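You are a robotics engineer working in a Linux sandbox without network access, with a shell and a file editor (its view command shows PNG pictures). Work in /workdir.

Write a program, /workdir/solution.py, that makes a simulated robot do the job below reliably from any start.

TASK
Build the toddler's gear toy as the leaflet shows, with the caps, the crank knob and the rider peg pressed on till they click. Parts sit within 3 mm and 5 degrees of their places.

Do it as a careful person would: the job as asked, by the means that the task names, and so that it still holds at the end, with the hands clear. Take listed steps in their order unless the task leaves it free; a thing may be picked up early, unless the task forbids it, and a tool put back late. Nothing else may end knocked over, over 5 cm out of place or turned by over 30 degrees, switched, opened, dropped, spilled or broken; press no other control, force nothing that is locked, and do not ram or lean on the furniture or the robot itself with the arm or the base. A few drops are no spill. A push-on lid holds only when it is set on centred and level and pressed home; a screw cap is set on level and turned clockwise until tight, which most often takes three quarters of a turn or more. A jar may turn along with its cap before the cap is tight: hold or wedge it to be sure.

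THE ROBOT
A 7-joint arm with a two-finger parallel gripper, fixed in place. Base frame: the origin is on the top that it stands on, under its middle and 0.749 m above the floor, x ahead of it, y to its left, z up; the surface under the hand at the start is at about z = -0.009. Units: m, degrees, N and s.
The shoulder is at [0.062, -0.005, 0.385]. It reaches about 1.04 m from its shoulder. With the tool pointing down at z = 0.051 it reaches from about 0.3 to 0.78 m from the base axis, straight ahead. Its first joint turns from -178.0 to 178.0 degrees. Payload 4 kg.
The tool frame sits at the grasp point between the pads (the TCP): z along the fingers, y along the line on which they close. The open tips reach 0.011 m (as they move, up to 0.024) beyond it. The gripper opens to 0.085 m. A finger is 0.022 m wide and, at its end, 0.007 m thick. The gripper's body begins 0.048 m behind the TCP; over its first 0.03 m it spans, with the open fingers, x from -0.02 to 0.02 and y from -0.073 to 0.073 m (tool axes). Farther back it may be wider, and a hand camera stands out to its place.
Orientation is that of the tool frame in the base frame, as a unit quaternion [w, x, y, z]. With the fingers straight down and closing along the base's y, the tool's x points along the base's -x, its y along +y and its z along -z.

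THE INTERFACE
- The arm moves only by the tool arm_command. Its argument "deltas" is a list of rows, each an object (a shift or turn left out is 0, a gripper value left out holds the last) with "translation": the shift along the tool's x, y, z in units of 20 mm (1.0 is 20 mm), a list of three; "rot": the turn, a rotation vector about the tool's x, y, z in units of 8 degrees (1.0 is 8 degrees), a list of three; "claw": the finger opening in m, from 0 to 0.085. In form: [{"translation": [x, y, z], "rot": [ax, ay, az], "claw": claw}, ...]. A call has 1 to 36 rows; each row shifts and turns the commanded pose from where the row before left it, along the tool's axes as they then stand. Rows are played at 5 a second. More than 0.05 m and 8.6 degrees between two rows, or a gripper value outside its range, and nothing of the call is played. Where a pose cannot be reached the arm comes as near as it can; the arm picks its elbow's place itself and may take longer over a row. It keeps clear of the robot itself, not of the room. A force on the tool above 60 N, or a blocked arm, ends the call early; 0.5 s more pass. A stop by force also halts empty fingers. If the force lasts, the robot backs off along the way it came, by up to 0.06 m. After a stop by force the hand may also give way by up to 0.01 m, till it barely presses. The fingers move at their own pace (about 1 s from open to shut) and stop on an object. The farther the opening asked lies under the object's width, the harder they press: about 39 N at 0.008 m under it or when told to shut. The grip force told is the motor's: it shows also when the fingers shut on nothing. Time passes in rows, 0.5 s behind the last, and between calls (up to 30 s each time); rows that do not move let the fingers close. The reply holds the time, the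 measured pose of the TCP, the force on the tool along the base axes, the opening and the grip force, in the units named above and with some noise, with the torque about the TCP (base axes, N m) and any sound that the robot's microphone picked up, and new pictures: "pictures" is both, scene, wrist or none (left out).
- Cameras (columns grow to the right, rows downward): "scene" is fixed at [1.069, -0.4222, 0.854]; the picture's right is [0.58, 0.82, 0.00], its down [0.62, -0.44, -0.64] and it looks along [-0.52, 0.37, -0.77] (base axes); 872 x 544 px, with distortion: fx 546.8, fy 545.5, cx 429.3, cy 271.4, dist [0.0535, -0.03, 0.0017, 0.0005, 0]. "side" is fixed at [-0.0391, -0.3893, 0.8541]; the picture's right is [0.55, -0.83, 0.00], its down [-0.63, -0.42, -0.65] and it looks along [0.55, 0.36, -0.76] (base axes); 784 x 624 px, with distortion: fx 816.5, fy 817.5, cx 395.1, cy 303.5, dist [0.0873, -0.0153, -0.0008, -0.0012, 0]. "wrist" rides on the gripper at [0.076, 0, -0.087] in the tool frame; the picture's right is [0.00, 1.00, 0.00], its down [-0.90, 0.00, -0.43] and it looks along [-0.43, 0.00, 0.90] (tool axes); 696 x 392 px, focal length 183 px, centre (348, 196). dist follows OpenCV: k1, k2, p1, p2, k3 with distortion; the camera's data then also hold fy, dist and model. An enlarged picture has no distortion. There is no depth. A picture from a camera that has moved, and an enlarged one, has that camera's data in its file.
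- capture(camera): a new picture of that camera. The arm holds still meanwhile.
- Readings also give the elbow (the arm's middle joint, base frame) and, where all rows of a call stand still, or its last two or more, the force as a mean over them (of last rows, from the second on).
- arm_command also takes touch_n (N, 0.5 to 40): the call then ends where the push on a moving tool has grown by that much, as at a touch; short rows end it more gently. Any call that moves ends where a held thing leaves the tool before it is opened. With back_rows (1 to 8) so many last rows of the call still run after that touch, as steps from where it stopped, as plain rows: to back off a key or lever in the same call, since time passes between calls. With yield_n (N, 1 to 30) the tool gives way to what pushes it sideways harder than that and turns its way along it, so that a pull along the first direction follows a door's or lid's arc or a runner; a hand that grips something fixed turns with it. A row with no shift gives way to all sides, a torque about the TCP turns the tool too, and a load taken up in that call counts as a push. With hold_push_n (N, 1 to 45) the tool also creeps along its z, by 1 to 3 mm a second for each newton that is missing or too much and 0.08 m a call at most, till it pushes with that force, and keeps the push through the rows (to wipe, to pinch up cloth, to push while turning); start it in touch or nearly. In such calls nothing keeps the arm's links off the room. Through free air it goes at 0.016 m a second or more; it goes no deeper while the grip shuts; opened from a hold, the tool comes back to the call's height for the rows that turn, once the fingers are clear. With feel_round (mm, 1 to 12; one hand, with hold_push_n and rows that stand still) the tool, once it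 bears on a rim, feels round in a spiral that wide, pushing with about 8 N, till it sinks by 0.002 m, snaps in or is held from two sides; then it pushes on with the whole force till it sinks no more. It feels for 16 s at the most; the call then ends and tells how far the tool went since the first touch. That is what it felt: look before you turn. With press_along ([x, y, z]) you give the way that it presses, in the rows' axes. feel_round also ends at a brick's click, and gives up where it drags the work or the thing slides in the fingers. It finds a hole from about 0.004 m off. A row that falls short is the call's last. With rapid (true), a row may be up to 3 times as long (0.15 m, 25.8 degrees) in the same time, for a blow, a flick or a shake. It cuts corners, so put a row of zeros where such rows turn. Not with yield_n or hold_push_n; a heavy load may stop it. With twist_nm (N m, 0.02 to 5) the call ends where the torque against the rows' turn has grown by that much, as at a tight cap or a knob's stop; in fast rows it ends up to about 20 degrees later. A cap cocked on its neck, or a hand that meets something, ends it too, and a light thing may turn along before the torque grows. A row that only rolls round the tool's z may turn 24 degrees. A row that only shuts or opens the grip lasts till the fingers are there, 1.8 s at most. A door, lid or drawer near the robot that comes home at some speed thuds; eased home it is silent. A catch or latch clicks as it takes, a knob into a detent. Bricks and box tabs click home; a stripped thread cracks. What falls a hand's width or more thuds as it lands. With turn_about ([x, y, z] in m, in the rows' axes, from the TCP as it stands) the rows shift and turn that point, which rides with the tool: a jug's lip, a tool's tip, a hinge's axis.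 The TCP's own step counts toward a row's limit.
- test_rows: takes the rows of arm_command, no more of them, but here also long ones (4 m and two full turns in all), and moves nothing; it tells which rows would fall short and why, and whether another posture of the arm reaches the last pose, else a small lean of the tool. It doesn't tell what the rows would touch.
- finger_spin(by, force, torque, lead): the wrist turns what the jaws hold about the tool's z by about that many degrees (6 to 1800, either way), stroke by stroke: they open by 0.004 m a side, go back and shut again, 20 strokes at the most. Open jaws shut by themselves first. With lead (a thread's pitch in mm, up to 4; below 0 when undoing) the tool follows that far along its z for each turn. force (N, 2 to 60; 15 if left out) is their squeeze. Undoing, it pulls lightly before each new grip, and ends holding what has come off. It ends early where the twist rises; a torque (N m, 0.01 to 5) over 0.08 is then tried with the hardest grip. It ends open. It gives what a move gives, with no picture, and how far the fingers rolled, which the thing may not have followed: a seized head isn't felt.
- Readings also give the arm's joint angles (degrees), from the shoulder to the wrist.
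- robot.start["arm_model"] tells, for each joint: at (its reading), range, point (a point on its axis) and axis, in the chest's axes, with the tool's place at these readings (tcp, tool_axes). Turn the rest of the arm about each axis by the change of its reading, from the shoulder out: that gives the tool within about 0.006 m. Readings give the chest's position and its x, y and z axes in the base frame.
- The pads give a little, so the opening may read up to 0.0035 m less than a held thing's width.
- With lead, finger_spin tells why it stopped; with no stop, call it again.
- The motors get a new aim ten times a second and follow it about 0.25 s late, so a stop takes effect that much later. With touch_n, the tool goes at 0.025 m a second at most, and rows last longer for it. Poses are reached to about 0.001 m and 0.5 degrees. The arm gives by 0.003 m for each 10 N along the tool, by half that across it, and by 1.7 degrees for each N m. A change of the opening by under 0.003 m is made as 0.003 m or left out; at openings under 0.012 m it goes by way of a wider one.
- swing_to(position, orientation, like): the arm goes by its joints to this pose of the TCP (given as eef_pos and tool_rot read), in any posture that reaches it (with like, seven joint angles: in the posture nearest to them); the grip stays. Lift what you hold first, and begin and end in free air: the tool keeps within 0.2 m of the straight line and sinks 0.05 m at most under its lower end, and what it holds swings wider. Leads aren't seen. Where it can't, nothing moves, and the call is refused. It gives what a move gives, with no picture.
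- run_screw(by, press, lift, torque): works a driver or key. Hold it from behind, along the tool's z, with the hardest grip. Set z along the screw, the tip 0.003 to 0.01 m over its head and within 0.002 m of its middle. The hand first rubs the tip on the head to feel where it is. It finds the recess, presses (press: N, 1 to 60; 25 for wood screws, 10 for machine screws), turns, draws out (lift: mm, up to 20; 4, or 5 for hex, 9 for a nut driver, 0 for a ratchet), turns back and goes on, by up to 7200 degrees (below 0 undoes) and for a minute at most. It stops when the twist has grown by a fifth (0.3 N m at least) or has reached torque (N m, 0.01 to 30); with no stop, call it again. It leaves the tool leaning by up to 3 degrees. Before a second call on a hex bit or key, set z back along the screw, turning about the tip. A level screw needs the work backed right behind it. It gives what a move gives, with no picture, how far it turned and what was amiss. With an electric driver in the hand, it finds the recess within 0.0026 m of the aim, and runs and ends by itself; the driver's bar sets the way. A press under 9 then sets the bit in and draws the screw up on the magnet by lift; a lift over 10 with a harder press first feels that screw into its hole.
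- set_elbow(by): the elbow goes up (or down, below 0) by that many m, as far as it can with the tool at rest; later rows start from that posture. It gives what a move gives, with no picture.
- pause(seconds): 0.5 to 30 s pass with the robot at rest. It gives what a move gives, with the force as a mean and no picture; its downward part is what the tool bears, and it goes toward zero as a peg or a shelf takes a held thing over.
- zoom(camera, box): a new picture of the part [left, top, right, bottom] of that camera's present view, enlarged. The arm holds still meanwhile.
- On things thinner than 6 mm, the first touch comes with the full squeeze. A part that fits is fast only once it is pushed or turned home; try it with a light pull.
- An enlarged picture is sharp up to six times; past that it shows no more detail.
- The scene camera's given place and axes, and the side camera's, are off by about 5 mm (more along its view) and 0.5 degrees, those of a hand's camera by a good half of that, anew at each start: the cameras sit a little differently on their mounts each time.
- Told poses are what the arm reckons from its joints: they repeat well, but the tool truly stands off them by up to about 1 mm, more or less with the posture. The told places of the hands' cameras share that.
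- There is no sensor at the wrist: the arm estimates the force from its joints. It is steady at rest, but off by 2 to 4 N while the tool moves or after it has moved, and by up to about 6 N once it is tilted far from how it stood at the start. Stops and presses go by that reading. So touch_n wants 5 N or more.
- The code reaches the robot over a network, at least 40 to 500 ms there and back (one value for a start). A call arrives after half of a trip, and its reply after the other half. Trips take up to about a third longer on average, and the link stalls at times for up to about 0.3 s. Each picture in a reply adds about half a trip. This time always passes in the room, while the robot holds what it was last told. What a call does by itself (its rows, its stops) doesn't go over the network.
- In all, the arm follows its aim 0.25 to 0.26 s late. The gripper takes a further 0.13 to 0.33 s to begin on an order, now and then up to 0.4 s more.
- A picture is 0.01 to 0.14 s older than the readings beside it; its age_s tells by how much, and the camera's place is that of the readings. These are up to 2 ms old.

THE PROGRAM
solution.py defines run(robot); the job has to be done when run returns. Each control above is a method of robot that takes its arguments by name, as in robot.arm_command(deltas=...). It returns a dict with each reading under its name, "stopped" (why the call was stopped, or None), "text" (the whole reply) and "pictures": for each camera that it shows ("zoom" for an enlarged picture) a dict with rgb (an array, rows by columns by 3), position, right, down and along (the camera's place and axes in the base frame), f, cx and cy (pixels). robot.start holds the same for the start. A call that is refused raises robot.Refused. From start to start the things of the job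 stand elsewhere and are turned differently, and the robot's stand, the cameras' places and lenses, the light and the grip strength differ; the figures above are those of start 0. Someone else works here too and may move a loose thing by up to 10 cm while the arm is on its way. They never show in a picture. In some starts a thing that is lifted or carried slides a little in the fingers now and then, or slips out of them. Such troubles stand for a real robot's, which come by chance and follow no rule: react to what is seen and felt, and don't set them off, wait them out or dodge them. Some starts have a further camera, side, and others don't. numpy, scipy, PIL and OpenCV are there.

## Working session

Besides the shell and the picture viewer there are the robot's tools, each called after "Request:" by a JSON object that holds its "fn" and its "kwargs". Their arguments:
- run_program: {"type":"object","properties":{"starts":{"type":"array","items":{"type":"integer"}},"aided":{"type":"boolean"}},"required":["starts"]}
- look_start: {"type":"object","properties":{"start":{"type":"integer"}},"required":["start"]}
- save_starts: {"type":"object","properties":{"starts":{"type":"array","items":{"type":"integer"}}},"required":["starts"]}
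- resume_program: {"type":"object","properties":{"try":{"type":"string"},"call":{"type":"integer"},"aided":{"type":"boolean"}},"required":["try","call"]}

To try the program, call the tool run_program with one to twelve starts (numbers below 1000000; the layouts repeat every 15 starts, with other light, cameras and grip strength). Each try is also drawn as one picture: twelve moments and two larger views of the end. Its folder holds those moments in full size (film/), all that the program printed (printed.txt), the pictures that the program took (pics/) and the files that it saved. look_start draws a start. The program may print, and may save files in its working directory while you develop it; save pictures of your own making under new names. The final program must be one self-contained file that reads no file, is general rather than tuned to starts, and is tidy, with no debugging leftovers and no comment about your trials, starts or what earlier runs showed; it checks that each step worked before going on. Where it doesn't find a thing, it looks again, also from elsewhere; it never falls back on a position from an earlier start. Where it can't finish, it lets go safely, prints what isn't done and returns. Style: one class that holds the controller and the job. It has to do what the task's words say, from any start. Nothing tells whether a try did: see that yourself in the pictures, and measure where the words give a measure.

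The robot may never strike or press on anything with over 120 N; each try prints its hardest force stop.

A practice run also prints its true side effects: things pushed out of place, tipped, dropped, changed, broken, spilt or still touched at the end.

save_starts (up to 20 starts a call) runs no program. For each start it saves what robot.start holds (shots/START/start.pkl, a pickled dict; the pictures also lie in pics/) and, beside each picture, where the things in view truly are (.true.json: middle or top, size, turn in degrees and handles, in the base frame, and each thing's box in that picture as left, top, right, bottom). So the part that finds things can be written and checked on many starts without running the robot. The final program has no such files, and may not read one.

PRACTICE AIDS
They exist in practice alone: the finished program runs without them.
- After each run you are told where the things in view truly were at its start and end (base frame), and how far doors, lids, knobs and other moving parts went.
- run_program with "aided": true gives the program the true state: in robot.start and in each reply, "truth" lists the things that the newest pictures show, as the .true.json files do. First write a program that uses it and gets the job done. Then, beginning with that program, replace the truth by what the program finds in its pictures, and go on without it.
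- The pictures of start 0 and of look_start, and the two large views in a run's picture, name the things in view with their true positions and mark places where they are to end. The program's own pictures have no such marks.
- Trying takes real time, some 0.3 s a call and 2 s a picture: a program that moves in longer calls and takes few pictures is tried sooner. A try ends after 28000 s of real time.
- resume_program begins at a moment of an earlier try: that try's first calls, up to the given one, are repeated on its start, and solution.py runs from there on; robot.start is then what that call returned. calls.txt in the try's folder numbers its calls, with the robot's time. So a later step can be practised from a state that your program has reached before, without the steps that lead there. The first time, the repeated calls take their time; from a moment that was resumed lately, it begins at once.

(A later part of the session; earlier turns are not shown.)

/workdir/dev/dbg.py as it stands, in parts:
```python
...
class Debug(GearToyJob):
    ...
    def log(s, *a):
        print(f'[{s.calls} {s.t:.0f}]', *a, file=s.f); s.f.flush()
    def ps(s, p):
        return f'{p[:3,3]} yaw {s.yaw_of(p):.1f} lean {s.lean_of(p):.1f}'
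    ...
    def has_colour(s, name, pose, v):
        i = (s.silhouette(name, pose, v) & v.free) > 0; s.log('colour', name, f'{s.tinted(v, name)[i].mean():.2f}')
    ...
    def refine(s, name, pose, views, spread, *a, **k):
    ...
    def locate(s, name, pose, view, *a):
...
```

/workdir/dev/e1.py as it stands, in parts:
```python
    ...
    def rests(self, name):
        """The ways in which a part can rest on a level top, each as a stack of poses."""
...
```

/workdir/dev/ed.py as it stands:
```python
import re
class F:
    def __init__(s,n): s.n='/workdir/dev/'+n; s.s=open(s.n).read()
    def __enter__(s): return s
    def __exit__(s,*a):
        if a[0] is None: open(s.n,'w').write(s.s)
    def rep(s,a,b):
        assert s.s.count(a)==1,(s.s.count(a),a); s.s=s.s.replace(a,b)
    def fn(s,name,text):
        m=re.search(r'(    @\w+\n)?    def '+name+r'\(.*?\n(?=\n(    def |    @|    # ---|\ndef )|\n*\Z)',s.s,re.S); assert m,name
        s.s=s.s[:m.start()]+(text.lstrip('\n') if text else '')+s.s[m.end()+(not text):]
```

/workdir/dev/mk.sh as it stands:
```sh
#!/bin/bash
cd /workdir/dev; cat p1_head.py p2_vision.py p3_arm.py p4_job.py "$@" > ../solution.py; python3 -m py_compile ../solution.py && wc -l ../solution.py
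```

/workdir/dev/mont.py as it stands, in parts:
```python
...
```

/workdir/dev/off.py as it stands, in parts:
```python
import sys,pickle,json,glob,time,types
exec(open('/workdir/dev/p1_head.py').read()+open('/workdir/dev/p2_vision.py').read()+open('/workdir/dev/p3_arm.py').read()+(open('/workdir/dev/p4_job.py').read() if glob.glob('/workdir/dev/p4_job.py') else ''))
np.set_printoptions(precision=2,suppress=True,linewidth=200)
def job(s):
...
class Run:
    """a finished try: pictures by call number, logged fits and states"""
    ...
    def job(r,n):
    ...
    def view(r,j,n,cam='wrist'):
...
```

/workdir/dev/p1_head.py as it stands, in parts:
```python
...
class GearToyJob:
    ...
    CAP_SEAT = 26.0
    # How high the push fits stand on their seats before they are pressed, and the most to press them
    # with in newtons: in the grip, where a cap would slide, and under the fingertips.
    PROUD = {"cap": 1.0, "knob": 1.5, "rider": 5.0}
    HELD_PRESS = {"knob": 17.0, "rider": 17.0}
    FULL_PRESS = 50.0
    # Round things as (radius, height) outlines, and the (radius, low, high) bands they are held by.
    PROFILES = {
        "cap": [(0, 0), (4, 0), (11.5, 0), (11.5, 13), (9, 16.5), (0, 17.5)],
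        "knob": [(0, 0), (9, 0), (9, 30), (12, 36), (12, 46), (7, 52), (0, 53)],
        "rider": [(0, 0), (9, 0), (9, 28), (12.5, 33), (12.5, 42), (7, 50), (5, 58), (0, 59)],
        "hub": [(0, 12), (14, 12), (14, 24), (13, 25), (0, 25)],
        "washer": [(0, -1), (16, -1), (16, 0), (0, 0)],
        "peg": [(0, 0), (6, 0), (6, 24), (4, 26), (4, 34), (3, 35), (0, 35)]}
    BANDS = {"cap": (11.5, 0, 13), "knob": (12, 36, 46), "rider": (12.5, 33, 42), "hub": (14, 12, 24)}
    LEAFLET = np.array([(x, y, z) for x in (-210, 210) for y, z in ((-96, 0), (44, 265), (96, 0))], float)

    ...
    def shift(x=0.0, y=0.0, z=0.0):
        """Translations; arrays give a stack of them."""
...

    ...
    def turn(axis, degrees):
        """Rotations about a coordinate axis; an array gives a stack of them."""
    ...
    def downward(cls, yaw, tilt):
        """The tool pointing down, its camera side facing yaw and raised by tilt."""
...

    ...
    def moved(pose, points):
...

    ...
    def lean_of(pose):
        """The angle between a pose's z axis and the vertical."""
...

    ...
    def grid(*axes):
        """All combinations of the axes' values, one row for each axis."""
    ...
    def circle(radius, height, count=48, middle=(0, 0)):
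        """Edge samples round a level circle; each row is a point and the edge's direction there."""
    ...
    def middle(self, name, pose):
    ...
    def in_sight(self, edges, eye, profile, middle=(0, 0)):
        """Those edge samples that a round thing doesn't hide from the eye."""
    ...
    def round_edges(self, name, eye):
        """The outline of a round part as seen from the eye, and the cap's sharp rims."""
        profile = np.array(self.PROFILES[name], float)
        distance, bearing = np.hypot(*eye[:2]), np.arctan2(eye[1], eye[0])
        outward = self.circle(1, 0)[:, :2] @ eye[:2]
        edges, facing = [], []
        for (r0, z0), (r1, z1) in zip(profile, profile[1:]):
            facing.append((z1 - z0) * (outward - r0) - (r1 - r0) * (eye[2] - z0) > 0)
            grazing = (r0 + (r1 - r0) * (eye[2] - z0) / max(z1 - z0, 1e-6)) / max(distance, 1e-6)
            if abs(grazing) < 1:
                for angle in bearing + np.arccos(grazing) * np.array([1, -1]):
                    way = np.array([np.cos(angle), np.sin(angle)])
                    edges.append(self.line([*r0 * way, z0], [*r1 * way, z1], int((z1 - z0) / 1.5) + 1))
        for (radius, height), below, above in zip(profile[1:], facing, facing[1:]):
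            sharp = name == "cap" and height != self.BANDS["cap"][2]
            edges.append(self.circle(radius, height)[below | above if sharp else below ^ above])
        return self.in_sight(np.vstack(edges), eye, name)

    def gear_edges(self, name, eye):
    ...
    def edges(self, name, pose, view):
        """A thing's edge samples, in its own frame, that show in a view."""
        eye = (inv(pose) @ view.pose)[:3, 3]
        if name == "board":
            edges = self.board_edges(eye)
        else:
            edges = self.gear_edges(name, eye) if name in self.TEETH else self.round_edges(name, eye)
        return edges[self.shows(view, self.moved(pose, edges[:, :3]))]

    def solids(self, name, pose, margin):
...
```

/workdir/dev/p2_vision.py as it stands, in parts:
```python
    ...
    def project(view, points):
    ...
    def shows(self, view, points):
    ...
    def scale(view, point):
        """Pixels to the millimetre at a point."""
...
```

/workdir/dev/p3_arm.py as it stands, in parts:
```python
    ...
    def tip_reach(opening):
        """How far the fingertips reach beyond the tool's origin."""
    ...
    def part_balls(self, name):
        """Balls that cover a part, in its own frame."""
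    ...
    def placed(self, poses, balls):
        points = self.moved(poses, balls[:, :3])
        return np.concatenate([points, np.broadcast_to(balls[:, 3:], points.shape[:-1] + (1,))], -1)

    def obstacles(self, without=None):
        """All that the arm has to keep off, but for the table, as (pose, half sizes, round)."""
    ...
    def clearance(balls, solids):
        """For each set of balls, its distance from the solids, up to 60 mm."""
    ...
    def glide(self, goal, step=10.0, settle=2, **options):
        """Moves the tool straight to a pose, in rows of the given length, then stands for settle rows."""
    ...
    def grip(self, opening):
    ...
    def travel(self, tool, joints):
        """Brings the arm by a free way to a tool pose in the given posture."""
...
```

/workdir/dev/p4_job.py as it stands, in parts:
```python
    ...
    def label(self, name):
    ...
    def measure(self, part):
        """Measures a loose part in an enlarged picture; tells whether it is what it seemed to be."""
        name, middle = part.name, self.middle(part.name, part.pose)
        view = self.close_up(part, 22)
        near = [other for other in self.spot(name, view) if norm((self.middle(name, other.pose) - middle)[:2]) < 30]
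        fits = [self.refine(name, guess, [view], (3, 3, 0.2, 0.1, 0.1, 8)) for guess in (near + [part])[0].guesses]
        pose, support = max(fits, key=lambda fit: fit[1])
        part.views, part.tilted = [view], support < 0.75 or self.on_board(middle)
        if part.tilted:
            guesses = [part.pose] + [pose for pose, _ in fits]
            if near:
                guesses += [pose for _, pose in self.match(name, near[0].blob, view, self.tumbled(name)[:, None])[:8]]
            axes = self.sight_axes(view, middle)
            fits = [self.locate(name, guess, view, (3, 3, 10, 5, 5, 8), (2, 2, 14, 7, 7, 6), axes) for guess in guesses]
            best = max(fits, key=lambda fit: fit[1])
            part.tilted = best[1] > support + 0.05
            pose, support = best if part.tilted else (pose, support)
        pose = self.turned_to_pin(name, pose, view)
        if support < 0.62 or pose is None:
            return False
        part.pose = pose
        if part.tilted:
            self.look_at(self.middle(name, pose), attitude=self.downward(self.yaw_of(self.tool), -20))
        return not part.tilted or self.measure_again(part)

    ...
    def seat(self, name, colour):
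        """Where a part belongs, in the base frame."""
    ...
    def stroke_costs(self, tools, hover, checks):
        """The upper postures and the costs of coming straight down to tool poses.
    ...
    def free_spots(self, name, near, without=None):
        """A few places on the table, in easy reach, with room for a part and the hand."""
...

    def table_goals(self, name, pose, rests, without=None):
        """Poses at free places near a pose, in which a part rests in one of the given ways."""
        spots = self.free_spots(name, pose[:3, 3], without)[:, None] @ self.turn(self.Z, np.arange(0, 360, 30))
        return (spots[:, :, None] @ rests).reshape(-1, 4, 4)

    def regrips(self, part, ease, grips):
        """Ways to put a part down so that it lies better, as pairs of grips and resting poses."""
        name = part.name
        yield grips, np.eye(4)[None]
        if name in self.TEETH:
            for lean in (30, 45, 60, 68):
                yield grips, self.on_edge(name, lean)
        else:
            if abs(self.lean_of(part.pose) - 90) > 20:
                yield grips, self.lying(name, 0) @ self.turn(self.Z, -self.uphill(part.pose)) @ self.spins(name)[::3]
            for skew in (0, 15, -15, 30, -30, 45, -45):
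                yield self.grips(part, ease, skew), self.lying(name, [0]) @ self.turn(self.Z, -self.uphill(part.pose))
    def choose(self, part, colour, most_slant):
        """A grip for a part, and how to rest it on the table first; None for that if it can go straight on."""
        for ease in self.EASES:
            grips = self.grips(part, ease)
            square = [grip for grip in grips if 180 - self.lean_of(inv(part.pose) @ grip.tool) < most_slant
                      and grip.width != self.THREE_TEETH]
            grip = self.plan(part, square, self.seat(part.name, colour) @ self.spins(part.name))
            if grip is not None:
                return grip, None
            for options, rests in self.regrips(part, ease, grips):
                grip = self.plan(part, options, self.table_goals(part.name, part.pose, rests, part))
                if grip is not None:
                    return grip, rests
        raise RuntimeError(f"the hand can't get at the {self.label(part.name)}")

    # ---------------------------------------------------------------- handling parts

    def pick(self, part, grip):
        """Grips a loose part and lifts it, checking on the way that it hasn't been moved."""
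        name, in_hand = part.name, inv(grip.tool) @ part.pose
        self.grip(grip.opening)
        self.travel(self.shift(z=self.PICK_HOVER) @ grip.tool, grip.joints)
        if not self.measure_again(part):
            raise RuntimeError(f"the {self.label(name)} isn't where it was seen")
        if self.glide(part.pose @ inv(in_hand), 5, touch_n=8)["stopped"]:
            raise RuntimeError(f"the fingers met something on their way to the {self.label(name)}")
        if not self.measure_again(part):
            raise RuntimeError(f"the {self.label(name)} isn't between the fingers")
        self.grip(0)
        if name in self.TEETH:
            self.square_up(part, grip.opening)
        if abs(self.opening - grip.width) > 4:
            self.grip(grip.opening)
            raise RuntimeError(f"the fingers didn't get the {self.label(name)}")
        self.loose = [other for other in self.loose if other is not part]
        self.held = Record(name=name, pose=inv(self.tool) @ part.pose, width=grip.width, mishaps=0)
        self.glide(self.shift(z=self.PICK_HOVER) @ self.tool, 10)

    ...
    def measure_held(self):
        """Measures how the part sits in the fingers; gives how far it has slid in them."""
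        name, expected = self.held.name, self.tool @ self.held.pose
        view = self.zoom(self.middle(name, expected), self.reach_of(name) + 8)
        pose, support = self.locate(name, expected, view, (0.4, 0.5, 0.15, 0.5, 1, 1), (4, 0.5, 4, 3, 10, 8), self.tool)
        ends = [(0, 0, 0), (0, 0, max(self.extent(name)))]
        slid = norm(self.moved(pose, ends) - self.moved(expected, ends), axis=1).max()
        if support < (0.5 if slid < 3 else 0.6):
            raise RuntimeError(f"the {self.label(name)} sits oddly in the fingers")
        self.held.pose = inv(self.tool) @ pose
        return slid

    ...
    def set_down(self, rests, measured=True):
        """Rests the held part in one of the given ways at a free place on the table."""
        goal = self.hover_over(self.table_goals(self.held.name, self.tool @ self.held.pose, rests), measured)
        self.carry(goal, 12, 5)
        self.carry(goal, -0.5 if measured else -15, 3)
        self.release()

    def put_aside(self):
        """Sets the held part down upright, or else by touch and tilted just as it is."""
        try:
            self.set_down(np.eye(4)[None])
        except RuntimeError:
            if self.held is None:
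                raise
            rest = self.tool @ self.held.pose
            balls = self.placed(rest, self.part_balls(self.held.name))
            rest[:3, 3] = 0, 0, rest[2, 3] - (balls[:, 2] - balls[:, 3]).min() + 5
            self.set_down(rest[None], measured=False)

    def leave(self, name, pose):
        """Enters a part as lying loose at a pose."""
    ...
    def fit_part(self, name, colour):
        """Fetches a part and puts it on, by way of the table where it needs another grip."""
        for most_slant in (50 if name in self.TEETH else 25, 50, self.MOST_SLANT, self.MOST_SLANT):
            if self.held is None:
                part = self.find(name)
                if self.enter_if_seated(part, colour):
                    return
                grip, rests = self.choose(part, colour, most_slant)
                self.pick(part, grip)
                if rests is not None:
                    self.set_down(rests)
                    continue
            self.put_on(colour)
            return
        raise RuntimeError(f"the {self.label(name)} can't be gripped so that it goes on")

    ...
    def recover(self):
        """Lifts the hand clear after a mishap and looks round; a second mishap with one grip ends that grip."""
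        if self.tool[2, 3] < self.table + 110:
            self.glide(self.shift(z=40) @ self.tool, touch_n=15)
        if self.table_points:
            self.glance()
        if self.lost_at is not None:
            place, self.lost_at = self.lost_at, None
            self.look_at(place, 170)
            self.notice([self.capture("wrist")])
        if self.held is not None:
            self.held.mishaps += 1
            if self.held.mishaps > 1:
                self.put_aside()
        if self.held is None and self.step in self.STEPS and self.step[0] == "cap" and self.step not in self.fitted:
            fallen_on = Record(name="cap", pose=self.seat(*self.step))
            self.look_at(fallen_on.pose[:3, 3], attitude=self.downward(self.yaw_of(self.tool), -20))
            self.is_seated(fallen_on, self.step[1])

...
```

View /workdir/tmp/m.png

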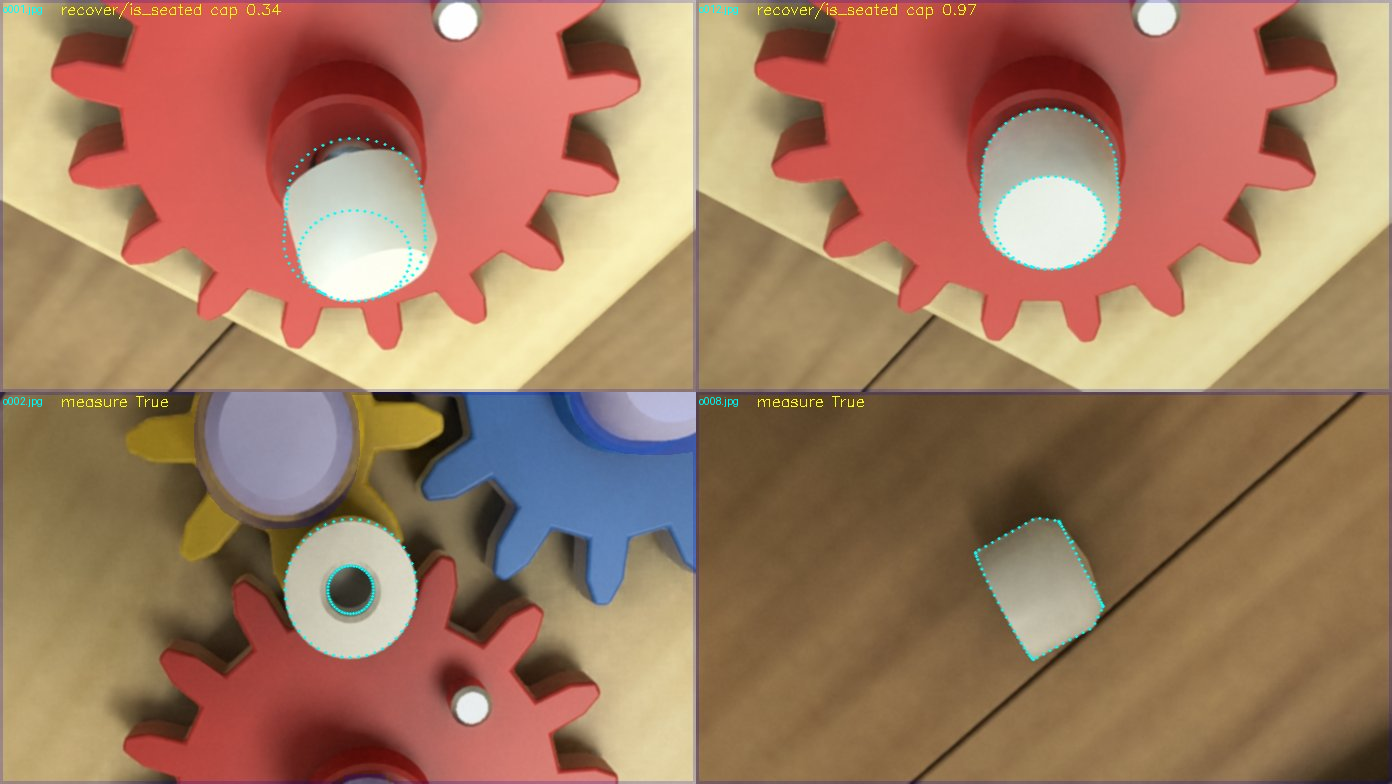

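```bash
cd /workdir/dev; cat > /tmp/e.py <<'E'
import sys; sys.path.insert(0,'/workdir/dev')
from ed import F
with F('p4_job.py') as f:
    f.fn('table_goals','''
    def table_goals(self, name, pose, rests, without=None):
        """Poses at free places near a pose, in which a part rests in one of the given ways.

        A part that lies down is turned so that the hand can take it again from its head's side.
        """
        spots = self.free_spots(name, pose[:3, 3], without)[:, None] @ self.turn(self.Z, np.arange(0, 360, 30))
        goals = (spots[:, :, None] @ rests).reshape(-1, 4, 4)
        if abs(self.lean_of(rests[0]) - 90) > 15:
            return goals
        footward, handy = np.degrees(np.arctan2(-goals[:, 1, 2], -goals[:, 0, 2])), 0
        for yaws, tilt in ((footward, 45), (footward + 180, -35)):
            tools = self.shift(*goals[:, :3, 3].T) @ self.downward(yaws, tilt) @ self.shift(z=-30)
            handy += np.isfinite(self.stroke_costs(tools, self.PICK_HOVER, [(40, self.obstacles(without))])[1])
        return goals[handy == handy.max()]
''')
    f.rep('''        if support < 0.62 or pose is None:
''','''        if support < 0.62 or pose is None or not self.has_colour(name, pose, view):
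''')
    f.rep('''            fallen_on = Record(name="cap", pose=self.seat(*self.step))
''','''            fallen_on = self.leave("cap", self.seat(*self.step))
''')
E
python3 /tmp/e.py; ./mk.sh dbg.py x2.py
```

```text
1734 ../solution.py
```

Request:
{"fn": "resume_program", "kwargs": {"try": "017_start28", "call": 617}}

```text
start 28: the program ran to its end; ended at 1132 s after 83 calls; force stops 0; side effects: gear cap3 is still touched; picture: runs/023_start28/film.png
truly, at the start (base frame, m): gear board middle [0.462, -0.134, 0.022], turned -55.0 degrees; toy gear middle [0.395, 0.173, 0.006], turned 26.0 degrees; toy gear middle [0.178, 0.026, 0.006], turned 73.0 degrees; toy gear middle [0.306, 0.274, 0.006], turned -54.0 degrees; toy gear middle [0.591, -0.442, 0.006], turned -120.0 degrees; toy gear middle [0.751, -0.398, 0.006], turned 35.0 degrees; toy gear middle [0.74, -0.245, 0.006], turned -132.0 degrees; peg cap middle [0.561, 0.046, 0.002], turned 3.0 degrees; peg cap middle [0.594, 0.004, 0.002], turned -7.0 degrees; peg cap middle [0.661, -0.146, 0.002], turned 132.0 degrees; peg cap middle [0.607, -0.081, 0.002], turned 131.0 degrees; peg cap middle [0.284, -0.187, 0.002], turned 56.0 degrees; peg cap middle [0.639, -0.31, 0.002], turned 157.0 degrees; crank knob middle [0.291, 0.009, 0.004], turned -143.0 degrees; rider peg middle [0.655, -0.499, 0.005], turned 42.0 degrees; leaflet middle [0.735, 0.104, 0.126], turned -52.0 degrees
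truly, at the end (base frame, m): gear board middle [0.463, -0.134, 0.022], turned -55.0 degrees; toy gear middle [0.396, -0.063, 0.028], turned -54.0 degrees; toy gear middle [0.47, -0.066, 0.028], turned 79.0 degrees; toy gear middle [0.464, -0.128, 0.028], turned -164.0 degrees; toy gear middle [0.436, -0.184, 0.028], turned -13.0 degrees; toy gear middle [0.482, -0.219, 0.028], turned 32.0 degrees; toy gear middle [0.551, -0.198, 0.028], turned -161.0 degrees; peg cap middle [0.396, -0.063, 0.05], turned -6.0 degrees; peg cap middle [0.464, -0.127, 0.05], turned -31.0 degrees; peg cap middle [0.553, -0.189, 0.101], turned -169.0 degrees; peg cap middle [0.469, -0.066, 0.05], turned 137.0 degrees; peg cap middle [0.481, -0.219, 0.05], turned 77.0 degrees; peg cap middle [0.435, -0.184, 0.05], turned 96.0 degrees; crank knob middle [0.291, 0.009, 0.004], turned -143.0 degrees; rider peg middle [0.655, -0.499, 0.005], turned 42.0 degrees; leaflet middle [0.735, 0.104, 0.126], turned -52.0 degrees
017_start28 617 999.9
647 Trouble: the cap slipped out of the fingers.
677 Trouble: the cap can't be put there as it is held.
684 Trouble: the cap sits oddly in the fingers.
Trouble: the cap can't be put there as it is held.
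Trouble: the cap can't be put there as it is held.
Trouble: the cap can't be put there as it is held.
Trouble: the cap can't be put there as it is held.
Trouble: the cap can't be put there as it is held.
Trouble: the cap can't be put there as it is held.
Trouble: the cap can't be put there as it is held.
Trouble: the cap can't be put there as it is held.
Trouble: the cap can't be put there as it is held.
END 11 of 14, t 1124.5 calls 700
```

Request:
{"fn": "resume_program", "kwargs": {"try": "017_start18", "call": 261}}

```text
start 18: the program ran to its end; ended at 517 s after 71 calls; force stops 0; side effects: none; picture: runs/024_start18/film.png
truly, at the start (base frame, m): gear board middle [0.454, 0.293, 0.026], turned 10.0 degrees; toy gear middle [0.177, 0.24, 0.011], turned -87.0 degrees; toy gear middle [0.037, 0.257, 0.011], turned 134.0 degrees; toy gear middle [0.13, 0.455, 0.011], turned -62.0 degrees; toy gear middle [0.862, 0.214, 0.011], turned 8.0 degrees; toy gear middle [0.872, 0.449, 0.011], turned 68.0 degrees; toy gear middle [0.68, 0.474, 0.011], turned -163.0 degrees; peg cap middle [0.481, 0.459, 0.007], turned 39.0 degrees; peg cap middle [0.423, 0.124, 0.007], turned 13.0 degrees; peg cap middle [0.719, 0.233, 0.007], turned -91.0 degrees; peg cap middle [0.302, 0.443, 0.007], turned 82.0 degrees; peg cap middle [0.751, 0.185, 0.007], turned -110.0 degrees; peg cap middle [0.539, 0.484, 0.007], turned -168.0 degrees; crank knob middle [0.212, 0.331, 0.009], turned 0.0 degrees; rider peg middle [0.673, 0.209, 0.01], turned 86.0 degrees; leaflet middle [0.406, 0.632, 0.131], turned 10.0 degrees
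truly, at the end (base frame, m): gear board middle [0.454, 0.293, 0.026], turned 10.0 degrees; toy gear middle [0.36, 0.264, 0.033], turned 10.0 degrees; toy gear middle [0.395, 0.328, 0.033], turned 143.0 degrees; toy gear middle [0.448, 0.298, 0.033], turned -71.0 degrees; toy gear middle [0.487, 0.246, 0.033], turned 173.0 degrees; toy gear middle [0.539, 0.273, 0.033], turned 131.0 degrees; toy gear middle [0.55, 0.346, 0.033], turned -95.0 degrees; peg cap middle [0.481, 0.459, 0.007], turned 39.0 degrees; peg cap middle [0.519, 0.14, 0.007], turned 12.0 degrees; peg cap middle [0.719, 0.233, 0.007], turned -91.0 degrees; peg cap middle [0.302, 0.443, 0.007], turned 82.0 degrees; peg cap middle [0.751, 0.185, 0.007], turned -110.0 degrees; peg cap middle [0.361, 0.264, 0.054], turned 179.0 degrees; crank knob middle [0.212, 0.331, 0.009], turned 0.0 degrees; rider peg middle [0.673, 0.209, 0.01], turned 86.0 degrees
017_start18 261 414.4
294 Trouble: the cap met something over its seat.
302 Trouble: the cap met something over its seat.
END 7 of 14, t 516.6 calls 332
```

```bash
cd /workdir; dev/lg 023_start28 631 700 190 | cut -c1-190; echo; dev/sh 024_start18 261 280 170; ls runs/023_start28/*.jpg | wc -l
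```

```text
[631 1017] notice ['wrist'] 0.1s cap 441,-70 0.84; knob 312,27 0.68; rider 678,-470 0.78
[632 1017] colour cap 0.90
[633 1025] travel/swing/swing [446.9 -71.9 152.4] sl 20 F [1.6 -1. 2.] o 0.0 g 37.7 [-12 45 -1 95 -1 60 -3] 
[634 1026] measure/look_at/travel [447. -72. 152.6] sl 20 F [1.62 -0.98 2.01] o 0.0 g 37.4 
[635 1026] o003 MEASURED True cap [442.97 -70.57 45.1] yaw -94.9 lean 175.0 tilted 0.39@180 0.09@0 0.23@90 0.25@90 0.77@180 0.76@180 0.57@0 0.42@66 0.40@66 0.74@172 0.70@169 0.76@173 0.77@17
[635 1026] choose cap [442.97 -70.57 45.1] yaw -94.9 lean 175.0 tool [427.91 -75.63 57.87] yaw -170.5 lean 154.5 cost 4.0 stage lean 90 14.0s
[636 1042] fit_part/pick/grip [447. -72. 152.5] sl 20 F [1.6 -1. 2.01] o 40.0 g 0.0 
[637 1045] travel/swing/swing [470.6 67.2 158.7] sl 37 F [1.7 -1.4 0.5] o 40.0 g 0.0 [-17 44 -2 110 -48 49 -3] 
[638 1049] travel/swing/swing [517.7 35.4 155.] sl 41 F [1.1 0.4 1.9] o 40.0 g 0.1 [-20 42 0 126 -97 39 -1] 
[639 1052] travel/swing/swing [427.2 -75.4 108.1] sl 26 F [2.6 0.9 0.9] o 40.0 g 0.0 [-23 41 3 142 -141 29 -4] 
[640 1053] fit_part/pick/travel [428. -75.5 108.] sl 26 F [2.01 1.27 0.31] o 40.0 g 0.0 
[641 1053] o004 pick/measure_again cap sup 0.69 [441.77 -70.58 45.16] yaw -95.0 lean 179.7 d [-1.21 -0.01 0.06] [0.19 -4.72 -0.07] WIDE
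[641 1053] o005 pick/measure_again cap sup 0.70 [442.22 -70.49 44.67] yaw -95.0 lean 179.6 d [0.45 0.09 -0.49] [-0.05 0.12 -0.] 
[642 1057] fit_part/pick/glide [425.6 -75.9 56.2] sl 30 F [1.46 0.23 1.43] o 40.0 g 0.1 
[643 1057] o006 pick/measure_again cap sup 0.72 [445.9 -69.68 42.94] yaw -94.9 lean 177.1 d [3.68 0.81 -1.73] [-0.64 2.4 0.09] WIDE
[643 1057] o007 pick/measure_again cap sup 0.39 [443.4 -70.13 43.97] yaw -94.8 lean 176.7 d [-2.5 -0.44 1.03] [0.01 0.45 -0.] 
[644 1060] fit_part/pick/grip [425.8 -76. 56.4] sl 30 F [1.52 0.15 1.51] o 21.6 g 48.7 
[645 1062] fit_part/pick/glide [425.6 -75.3 106.5] sl 30 F [0.89 1.92 0.14] o 21.6 g 48.7 
[646 1064] travel/swing/swing [562. -154.4 281.5] sl 58 F [0.8 1.6 1.5] o 21.6 g 49.0 [-38 30 -15 138 -164 44 25] 
[647 1066] travel/swing/swing [568.8 -5. 162.2] sl 32 F [2.8 1.9 0.2] o 0.0 g 39.1 [-14 37 -8 124 -145 13 26] the held thing left the tool; the commanded pose is now the ['heard: thud']
[647 1066] !!!!! the cap slipped out of the fingers
[649 1066] notice ['scene', 'side'] 0.3s cap 657,-167 0.90; knob 308,29 0.64; rider 678,-470 0.78
[650 1070] travel/swing/swing [555.3 48.9 165.9] sl 30 F [1.4 1.2 0.4] o 0.0 g 39.5 [-9 36 -5 122 -98 15 19] 
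[651 1074] travel/swing/swing [516.4 52.5 155.9] sl 20 F [1.7 1. 1.] o 0.0 g 39.7 [-5 35 -2 119 -49 18 10] 
[652 1077] travel/swing/swing [504.8 -4.5 154.1] sl 10 F [1.5 1.2 0.9] o 0.0 g 38.9 [-1 34 0 116 -1 19 1] 
[653 1078] recover/look_at/travel [504.7 -4.5 154.1] sl 10 F [1.56 1.15 0.94] o 0.0 g 39.7 
[654 1078] notice ['wrist'] 0.2s cap 662,-177 0.91; knob 308,29 0.64; rider 678,-470 0.78
[655 1081] travel/swing/swing [553.4 -94.3 142.9] sl 5 F [0.5 0.7 2.] o 0.0 g 38.7 [-9 46 1 89 2 49 10] 
[656 1084] travel/swing/swing [555.8 -196.8 155.8] sl 20 F [2.7 1. 0.] o 0.0 g 39.4 [-18 59 0 61 6 79 16] 
[657 1085] recover/look_at/travel [556. -196.4 156.1] sl 20 F [2.73 1.01 -0.06] o 0.0 g 39.3 
[658 1085] o008 recover/is_seated cap sup 0.32 [551.95 -196.64 31.13] yaw -64.2 lean 4.2 d [0.92 -0.41 -9.47] [-4.19 -0.18 -9.69] WIDE
[658 1085] ===== cap purple
[659 1089] travel/swing/swing [500. -182.3 142.2] sl 10 F [1.2 0.7 0.4] o 0.0 g 39.1 [-24 38 -1 110 -3 22 11] 
[660 1090] find/look_at/travel [500.1 -182.3 142.1] sl 10 F [1.26 0.7 0.39] o 0.0 g 39.4 
[661 1090] notice ['wrist'] 0.1s cap 662,-175 0.94; knob 308,29 0.64; rider 678,-470 0.78
[662 1090] o009 MEASURED False cap [551.95 -196.64 31.13] yaw -64.2 lean 4.2 tilted 0.15@0 0.54@3 0.34@12
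[663 1093] travel/swing/swing [602.6 -165.8 106.7] sl 10 F [2.3 1. 2.] o 0.0 g 39.0 [-17 49 0 92 -2 28 4] 
[664 1094] find/look_at/travel [602.6 -165.9 107.6] sl 10 F [2.16 0.23 1.36] o 0.0 g 38.7 
[665 1094] notice ['wrist'] 0.1s cap 647,-184 0.90; knob 308,29 0.64; rider 678,-470 0.78
[666 1094] colour cap 0.99
[666 1094] o010 MEASURED True cap [661.54 -176.08 4.87] yaw 30.0 lean 90.0 0.94@90 0.69@90 0.25@0 0.15@180
[666 1094] choose cap [661.54 -176.08 4.87] yaw 30.0 lean 90.0 tool [655.92 -179.34 20.1] yaw 30.0 lean 180.0 cost 0.3 stage lean 90 0.4s
[667 1097] fit_part/pick/grip [602.6 -165.9 107.5] sl 10 F [2.18 0.25 1.35] o 36.7 g 0.1 
[668 1101] travel/swing/swing [656. -179.2 69.6] sl 0 F [0.3 0.8 1.6] o 36.7 g 0.1 [-17 63 -1 65 1 52 46] 
[669 1102] fit_part/pick/travel [656.1 -179.1 70.] sl 0 F [0.39 0.78 1.61] o 36.7 g 0.1 
[670 1102] o011 pick/measure_again cap sup 0.71 [661.83 -175.98 4.86] yaw 30.0 lean 90.0 d [0.28 0.1 -0.01] [-0.01 0.01 -0.04] WIDE
[670 1102] o012 pick/measure_again cap sup 0.78 [661.59 -176.12 4.36] yaw 30.0 lean 90.0 d [-0.23 -0.14 -0.49] [-0. 0.01 -0.02] 
[671 1106] fit_part/pick/glide [656. -179.1 19.6] sl 0 F [1.95 0.5 2.08] o 36.7 g 0.2 
[672 1106] o013 pick/measure_again cap sup 0.65 [661.66 -176.33 4.54] yaw 30.0 lean 90.0 d [0.06 -0.21 0.18] [-0. 0. 0.01] WIDE
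[672 1106] o014 pick/measure_again cap sup 0.67 [661.9 -176.1 4.92] yaw 30.0 lean 90.0 d [0.24 0.22 0.38] [-0. 0.01 -0.02] 
[673 1108] fit_part/pick/grip [656.1 -179.1 19.8] sl 0 F [1.75 0.43 2.28] o 22.0 g 48.8 
[674 1110] fit_part/pick/glide [655.8 -179.5 69.7] sl 0 F [1.42 0.56 -0.22] o 22.0 g 48.2 
[675 1112] travel/swing/swing [622. -58.5 66.] sl 0 F [2.6 1.1 1.1] o 22.0 g 49.1 [-6 58 0 81 0 41 36] 
[676 1113] set_down/hover_over/travel [621.8 -58.6 65.5] sl 0 F [2.39 1.15 0.9] o 22.0 g 48.4 
[677 1113] o015 hover_over/measure_held cap sup 0.81 [633.91 -51.04 49.14] yaw 45.3 lean 60.3 d [6.29 4.53 -1.5] [-19.16 23. 11.02] WIDE
[677 1113] !!!!! the cap can't be put there as it is held
[678 1116] persist/recover/glide [621.4 -58.7 105.2] sl 0 F [0.55 1.79 1.55] o 22.0 g 48.6 
[680 1116] notice ['scene', 'side'] 0.3s knob 312,25 0.63; rider 678,-470 0.78
[680 1116] ===== cap purple
[681 1120] travel/swing/swing [594.8 -131.6 125.9] sl 28 F [2. -1.2 0.3] o 22.0 g 48.9 [-24 65 1 57 -20 80 -6] 
[682 1123] travel/swing/swing [553.3 -203. 106.4] sl 60 F [1.3 -1.5 0.7] o 22.0 g 49.1 [-43 86 0 34 -39 107 -50] 
[683 1124] put_on/hover_over/travel [553.5 -203. 106.7] sl 60 F [1.27 -1.39 0.73] o 22.0 g 49.0 
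[684 1124] o016 hover_over/measure_held cap sup 0.34 [550.9 -195.23 87.51] yaw -84.4 lean 0.9 d [-0.13 0.6 1.16] [0.49 -0.33 0.07] WIDE
[684 1124] !!!!! the cap sits oddly in the fingers
[686 1124] notice ['scene', 'side'] 0.3s knob 274,-10 0.75; rider 678,-470 0.77
[688 1124] notice ['scene', 'side'] 0.2s knob 266,-3 0.75; rider 678,-470 0.77
[690 1124] notice ['scene', 'side'] 0.2s knob 267,-3 0.74; rider 678,-470 0.78
[692 1124] notice ['scene', 'side'] 0.3s knob 266,-3 0.75; rider 678,-470 0.78
[694 1124] notice ['scene', 'side'] 0.3s knob 266,-3 0.75; rider 678,-470 0.78
[696 1124] notice ['scene', 'side'] 0.3s knob 266,-3 0.75; rider 678,-470 0.79
[698 1124] notice ['scene', 'side'] 0.2s knob 266,-3 0.75; rider 678,-470 0.77
[700 1124] notice ['scene', 'side'] 0.3s knob 266,-2 0.75; rider 678,-470 0.78

[262 416] <module>/run/__init__ [358.7 260.8 171.] sl 10 F [0.95 0.28 -1.52] o 0.0 
[264 416] notice ['scene', 'side'] 0.5s cap 425,123 0.96; cap 483,460 0.95; cap 303,443 0.93; cap 724,237 0.88; cap 380,250 0.87; cap 755,189 0.86; cap 326,274 0.81; knob
[267 419] o001 recover/is_seated cap sup 0.32 [361.48 262.66 52.04] yaw 18.6 lean 8.0 d [-0.39 -1.91 6.52] [3.06 7.42 8.7] WIDE
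[267 419] ===== cap red
[270 424] notice ['wrist'] 0.2s cap 425,124 0.95; cap 302,445 0.91; cap 363,267 0.53; cap 483,460 0.95; cap 724,237 0.88; cap 755,189 0.86; knob 240,331 0.85; rider 670,2
[271 424] colour cap 0.96
[274 433] o002 MEASURED False cap [360.54 257.99 63.72] yaw -9.6 lean 152.8 tilted 0.40@180 0.25@90 0.23@90 0.15@0 0.55@111 0.59@175 0.47@111 0.34@86 0.53@18 0.64@150 0.5
[279 441] notice ['wrist'] 0.1s cap 424,124 0.96; cap 302,445 0.91; cap 483,460 0.95; cap 724,237 0.88; cap 755,189 0.86; knob 240,331 0.85; rider 670,242 0.78
[280 441] colour cap 0.99
[280 441] o003 MEASURED True cap [424.57 124.17 -2.22] yaw -0.4 lean 0.0 1.00@0 0.47@180 0.36@90 0.35@90
[280 441] choose cap [424.57 124.17 -2.22] yaw -0.4 lean 0.0 tool [424.57 124.17 24.4] yaw 26.9 lean 180.0 cost 0.5 direct 1.9s
16
```

```bash
cd /workdir/runs; python3 ../dev/mont.py . 3 0.7 023_start28/o007.jpg 023_start28/o010.jpg 023_start28/o012.jpg 023_start28/o014.jpg 023_start28/o015.jpg 023_start28/o016.jpg
```

```text
(no output)
```

View /workdir/tmp/m.png

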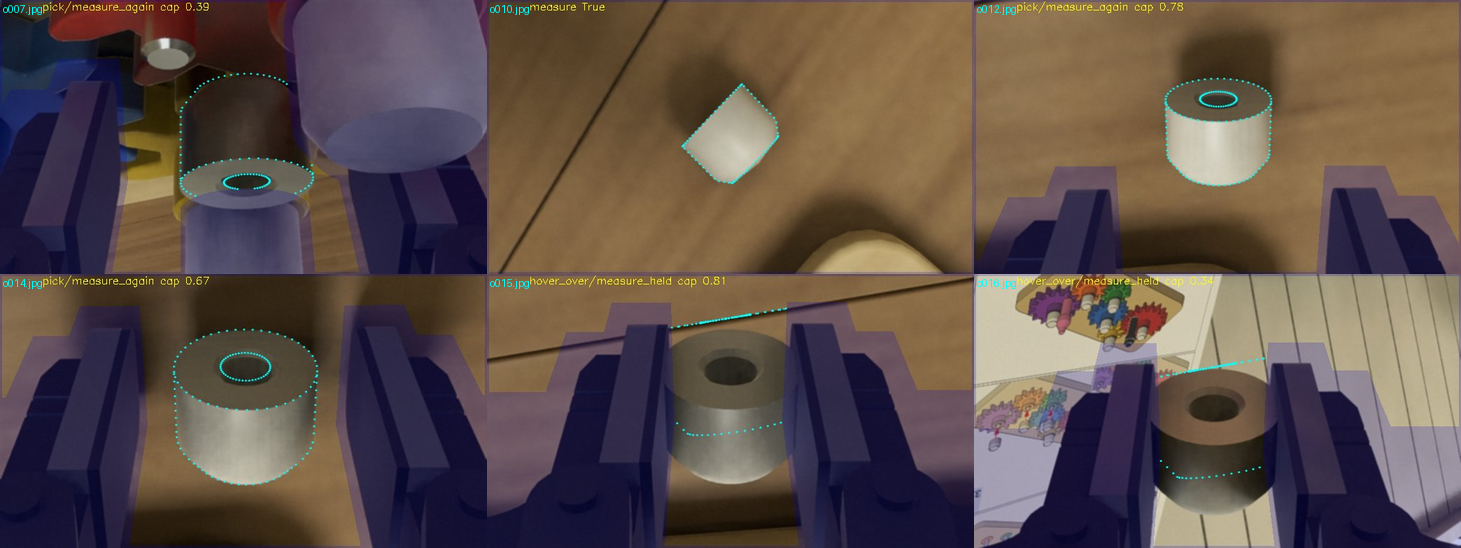

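```bash
cd /workdir/dev; cat > /tmp/e.py <<'E'
import sys; sys.path.insert(0,'/workdir/dev')
from ed import F
with F('p1_head.py') as f:
    f.rep('"cap": [(0, 0), (4, 0), (11.5, 0)','"cap": [(0, 0), (11.5, 0)')
    f.rep('''and the cap's sharp rims."""''','''and the cap's sharp rims and bore."""''')
    f.rep('''        return self.in_sight(np.vstack(edges), eye, name)
''','''        edges = self.in_sight(np.vstack(edges), eye, name)
        return np.vstack([edges, self.circle(4, 1.2, 16)]) if name == "cap" and eye[2] < -0.3 * distance else edges
''')
    f.rep('''        return edges[self.shows(view, self.moved(pose, edges[:, :3]))]
''','''        points = self.moved(pose, edges[:, :3])
        cells = np.round(self.project(view, points) / self.scale(view, pose[:3, 3]))
        distinct = np.sort(np.unique(cells, axis=0, return_index=True)[1])
        return edges[distinct][self.shows(view, points[distinct])]
''')
    f.rep('''that show in a view."""
        eye''','''that show in a view and don't crowd there."""
        eye''')
with F('p4_job.py') as f:
    f.rep('''            fallen_on = self.leave("cap", self.seat(*self.step))
''','''            fallen_on = Record(name="cap", pose=self.seat(*self.step))
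''')
    f.rep('''        pose, support = self.locate(name, expected, view, (0.4, 0.5, 0.15, 0.5, 1, 1), (4, 0.5, 4, 3, 10, 8), self.tool)
''','''        play = (4, 0.5, 4, 3, 10, 8) if name in self.TEETH else (4, 0.5, 4, 1.5, 10, 1.5)
        pose, support = self.locate(name, expected, view, (0.4, 0.5, 0.15, 0.5, 1, 1), play, self.tool)
''')
    f.rep('''width=grip.width, mishaps=0)''','''width=grip.width, taken_by=self.tool, mishaps=0)''')
    f.rep('''-0.5 if measured else -15, 3)''','''-0.5 if measured else -self.PICK_HOVER, 3)''')
    f.fn('put_aside','''
    def put_aside(self):
        """Sets the held part down upright, or else by touch with the hand tilted as when it took it."""
        try:
            self.set_down(np.eye(4)[None])
        except RuntimeError:
            if self.held is None:
                raise
            tool = self.shift(*(0, 0, self.PICK_HOVER) - self.held.taken_by[:3, 3]) @ self.held.taken_by
            self.set_down((tool @ self.held.pose)[None], measured=False)
''')
E
python3 /tmp/e.py; cat > /tmp/t.py <<'E'
exec(open('/workdir/dev/off.py').read())
import collections
# compare supports on logged fits
res=collections.defaultdict(list)
for name in ['016_start1','016_start9','016_start13']:
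    r=Run(name)
    for ft in r.fits:
        if ft.lean<3 and ft.name!='board' and ft.call in r.pic and ('measure_again' in ft.who or 'seated' in ft.who or 'held' in ft.who):
            j=r.job(ft.call); v=r.view(j,ft.call)
            pose=j.shift(*ft.p)@j.turn(2,ft.yaw)
            p,s=j.refine(ft.name,pose,[v],(1,1,.5,1,1,1),2.0)
            res[ft.who.split('/')[-1],ft.name if ft.name not in j.TEETH else 'gear'].append((ft.sup,s,norm(p[:3,3]-ft.p)))
for k,v in res.items():
    v=np.array(v); print(k,len(v),v.mean(0),v.min(0),v.max(0))
E
python3 /tmp/t.py;  ./mk.sh dbg.py x2.py
```

```text
('measure_held', 'gear') 23 [0.86 0.88 0.19] [0.74 0.78 0.02] [0.98 0.98 0.56]
('check_seated', 'gear') 18 [0.89 0.89 0.11] [0.69 0.68 0.01] [0.98 0.98 0.42]
('measure_held', 'cap') 23 [0.97 0.97 0.26] [0.91 0.92 0.02] [1.   1.   0.62]
('check_seated', 'cap') 36 [0.95 0.96 0.03] [0.85 0.86 0.  ] [1.   1.   0.08]
('measure_held', 'knob') 4 [0.93 0.94 0.2 ] [0.88 0.88 0.11] [0.99 0.99 0.27]
('check_seated', 'knob') 3 [0.92 0.92 0.17] [0.83 0.82 0.03] [0.96 0.97 0.39]
('measure_held', 'rider') 8 [0.91 0.9  0.25] [0.82 0.79 0.08] [0.99 1.   0.47]
('check_seated', 'rider') 4 [0.91 0.9  0.14] [0.86 0.87 0.02] [0.97 0.98 0.24]
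1737 ../solution.py
```

Request:
{"fn": "resume_program", "kwargs": {"try": "017_start28", "call": 617}}

```text
start 28: the program ran to its end; ended at 1225 s after 81 calls; force stops 0; side effects: none; picture: runs/025_start28/film.png
truly, at the start (base frame, m): gear board middle [0.462, -0.134, 0.022], turned -55.0 degrees; toy gear middle [0.395, 0.173, 0.006], turned 26.0 degrees; toy gear middle [0.178, 0.026, 0.006], turned 73.0 degrees; toy gear middle [0.306, 0.274, 0.006], turned -54.0 degrees; toy gear middle [0.591, -0.442, 0.006], turned -120.0 degrees; toy gear middle [0.751, -0.398, 0.006], turned 35.0 degrees; toy gear middle [0.74, -0.245, 0.006], turned -132.0 degrees; peg cap middle [0.561, 0.046, 0.002], turned 3.0 degrees; peg cap middle [0.594, 0.004, 0.002], turned -7.0 degrees; peg cap middle [0.661, -0.146, 0.002], turned 132.0 degrees; peg cap middle [0.607, -0.081, 0.002], turned 131.0 degrees; peg cap middle [0.284, -0.187, 0.002], turned 56.0 degrees; peg cap middle [0.639, -0.31, 0.002], turned 157.0 degrees; crank knob middle [0.291, 0.009, 0.004], turned -143.0 degrees; rider peg middle [0.655, -0.499, 0.005], turned 42.0 degrees; leaflet middle [0.735, 0.104, 0.126], turned -52.0 degrees
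truly, at the end (base frame, m): gear board middle [0.463, -0.134, 0.022], turned -55.0 degrees; toy gear middle [0.396, -0.063, 0.028], turned -53.0 degrees; toy gear middle [0.47, -0.066, 0.028], turned 78.0 degrees; toy gear middle [0.464, -0.128, 0.028], turned -164.0 degrees; toy gear middle [0.436, -0.184, 0.028], turned -13.0 degrees; toy gear middle [0.482, -0.219, 0.028], turned 32.0 degrees; toy gear middle [0.551, -0.198, 0.028], turned -161.0 degrees; peg cap middle [0.396, -0.063, 0.05], turned -6.0 degrees; peg cap middle [0.464, -0.127, 0.05], turned -31.0 degrees; peg cap middle [0.442, -0.071, 0.036], turned 36.0 degrees; peg cap middle [0.469, -0.066, 0.05], turned 137.0 degrees; peg cap middle [0.481, -0.219, 0.05], turned 77.0 degrees; peg cap middle [0.435, -0.184, 0.05], turned 96.0 degrees; crank knob middle [0.291, 0.009, 0.004], turned -143.0 degrees; rider peg middle [0.655, -0.499, 0.005], turned 42.0 degrees
017_start28 617 999.9
631 Trouble: the hand can't get at the cap.
644 Trouble: the hand can't get at the cap.
657 Trouble: the hand can't get at the cap.
670 Trouble: the hand can't get at the cap.
683 Trouble: the hand can't get at the cap.
696 Trouble: the hand can't get at the cap.
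END 11 of 14, t 1225.3 calls 698
```

```bash
cd /workdir/dev; cat > /tmp/e.py <<'E'
import sys; sys.path.insert(0,'/workdir/dev')
from ed import F
with F('p4_job.py') as f:
    f.rep('''        raise RuntimeError(f"the hand can't get at the {self.label(part.name)}")

    # ---------------------------------------------------------------- handling parts
''','''        return None, None

    # ---------------------------------------------------------------- handling parts

    def shove(self, part):
        """Pushes a part that can't be gripped toward more room, with the shut fingertips."""
        bearings, yaws, tilts = self.grid(np.arange(0, 360, 10), (0, 90, 180, 270), (0, 20, -20, 40, -40))
        ways = self.shift(*self.middle(part.name, part.pose)) @ self.turn(self.Z, bearings)
        balls, solids = self.placed(inv(ways) @ part.pose, self.part_balls(part.name)), self.obstacles(part)
        behind = (balls[..., 0] - balls[..., 3]).min(1) - self.PAD_HALF
        hand = (self.shift(behind, 0, self.PAD_HALF * abs(np.sin(np.radians(tilts))) - 3)
                @ self.downward(yaws, tilts) @ self.shift(z=-self.tip_reach(0)))
        starts = ways @ self.shift(-4) @ hand
        joints, costs = self.stroke_costs(starts, self.PICK_HOVER, [(0, solids)])
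        for along in (10, 20):
            costs += self.stroke_costs(ways @ self.shift(along) @ hand, self.PICK_HOVER, [(0, solids)])[1]
            costs -= self.clearance(self.placed(ways @ self.shift(along, 0, 5), balls), solids)
        best = np.argmin(costs + abs(tilts) / 20)
        if not np.isfinite(costs[best]):
            raise RuntimeError(f"the hand can't get at the {self.label(part.name)}")
        self.grip(0)
        self.travel(self.shift(z=self.PICK_HOVER) @ starts[best], joints[best])
        if not self.glide(starts[best], 5, touch_n=8)["stopped"]:
            self.glide(ways[best] @ self.shift(20) @ hand[best], 3, touch_n=7)
        self.glide(self.shift(z=self.PICK_HOVER) @ self.tool, 10)
''')
    f.rep('''        """A grip for a part, and how to rest it on the table first; None for that if it can go straight on."""''',
          '''        """A grip for a part, if any, and how to rest it on the table first, unless it can go straight on."""''')
    f.rep('''                self.pick(part, grip)
''','''                if grip is None:
                    self.shove(part)
                    continue
                self.pick(part, grip)
''')
E
python3 /tmp/e.py; ./mk.sh dbg.py x2.py
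```

```text
1762 ../solution.py
```

Request:
{"fn": "resume_program", "kwargs": {"try": "017_start28", "call": 617}}

```text
start 28: the program crashed; ended at 1021 s after 14 calls; force stops 0; side effects: none; picture: runs/026_start28/film.png
truly, at the start (base frame, m): gear board middle [0.462, -0.134, 0.022], turned -55.0 degrees; toy gear middle [0.395, 0.173, 0.006], turned 26.0 degrees; toy gear middle [0.178, 0.026, 0.006], turned 73.0 degrees; toy gear middle [0.306, 0.274, 0.006], turned -54.0 degrees; toy gear middle [0.591, -0.442, 0.006], turned -120.0 degrees; toy gear middle [0.751, -0.398, 0.006], turned 35.0 degrees; toy gear middle [0.74, -0.245, 0.006], turned -132.0 degrees; peg cap middle [0.561, 0.046, 0.002], turned 3.0 degrees; peg cap middle [0.594, 0.004, 0.002], turned -7.0 degrees; peg cap middle [0.661, -0.146, 0.002], turned 132.0 degrees; peg cap middle [0.607, -0.081, 0.002], turned 131.0 degrees; peg cap middle [0.284, -0.187, 0.002], turned 56.0 degrees; peg cap middle [0.639, -0.31, 0.002], turned 157.0 degrees; crank knob middle [0.291, 0.009, 0.004], turned -143.0 degrees; rider peg middle [0.655, -0.499, 0.005], turned 42.0 degrees; leaflet middle [0.735, 0.104, 0.126], turned -52.0 degrees
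truly, at the end (base frame, m): gear board middle [0.463, -0.134, 0.022], turned -55.0 degrees; toy gear middle [0.396, -0.063, 0.028], turned -53.0 degrees; toy gear middle [0.47, -0.066, 0.028], turned 78.0 degrees; toy gear middle [0.464, -0.128, 0.028], turned -164.0 degrees; toy gear middle [0.436, -0.184, 0.028], turned -13.0 degrees; toy gear middle [0.482, -0.219, 0.028], turned 32.0 degrees; toy gear middle [0.551, -0.198, 0.028], turned -161.0 degrees; peg cap middle [0.396, -0.063, 0.05], turned -6.0 degrees; peg cap middle [0.464, -0.127, 0.05], turned -31.0 degrees; peg cap middle [0.442, -0.071, 0.036], turned 36.0 degrees; peg cap middle [0.469, -0.066, 0.05], turned 137.0 degrees; peg cap middle [0.481, -0.219, 0.05], turned 77.0 degrees; peg cap middle [0.435, -0.184, 0.05], turned 96.0 degrees; crank knob middle [0.291, 0.009, 0.004], turned -143.0 degrees; rider peg middle [0.655, -0.499, 0.005], turned 42.0 degrees; leaflet middle [0.735, 0.104, 0.126], turned -52.0 degrees
017_start28 617 999.9
Traceback (most recent call last):
  File "solution.py", line 1759, in run
    if not job.to_do() or not job.persist(job.do_step, *job.to_do()[0]): break
                              ~~~~~~~~~~~^^^^^^^^^^^^^^^^^^^^^^^^^^^^^^
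  File "solution.py", line 1639, in persist
    action(*arguments)
    ~~~~~~^^^^^^^^^^^^
  File "solution.py", line 1734, in do_step
    try: return super().do_step(name, colour)
                ~~~~~~~~~~~~~~~^^^^^^^^^^^^^^
  File "solution.py", line 1605, in do_step
    self.fit_part(name, colour)
    ~~~~~~~~~~~~~^^^^^^^^^^^^^^
  File "solution.py", line 1588, in fit_part
    grip, rests = self.choose(part, colour, most_slant)
                  ~~~~~~~~~~~^^^^^^^^^^^^^^^^^^^^^^^^^^
  File "solution.py", line 1729, in choose
    s.log('choose', part.name, s.ps(part.pose), 'tool', s.ps(g.tool), f'cost {g.cost:.1f}', 'direct' if rest is None else f'stage lean {s.lean_of(rest[0]):.0f}', f'{_time.time()-t:.1f}s')
                                                             ^^^^^^
AttributeError: 'NoneType' object has no attribute 'tool'
```

```bash
cd /workdir/dev; cat > /tmp/e.py <<'E'
import sys; sys.path.insert(0,'/workdir/dev')
from ed import F
with F('dbg.py') as f:
    f.rep('''        s.log('choose', part.name''','''        if g is None: s.log('choose NONE', part.name, s.ps(part.pose)); return g, rest
        s.log('choose', part.name''')
with F('p3_arm.py') as f:
    f.rep('''        points = self.moved(poses, balls[:, :3])
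        return np.concatenate([points, np.broadcast_to(balls[:, 3:],''','''        points = self.moved(poses, balls[..., :3])
        return np.concatenate([points, np.broadcast_to(balls[..., 3:],''')
E
python3 /tmp/e.py; ./mk.sh dbg.py x2.py
```

```text
1763 ../solution.py
```

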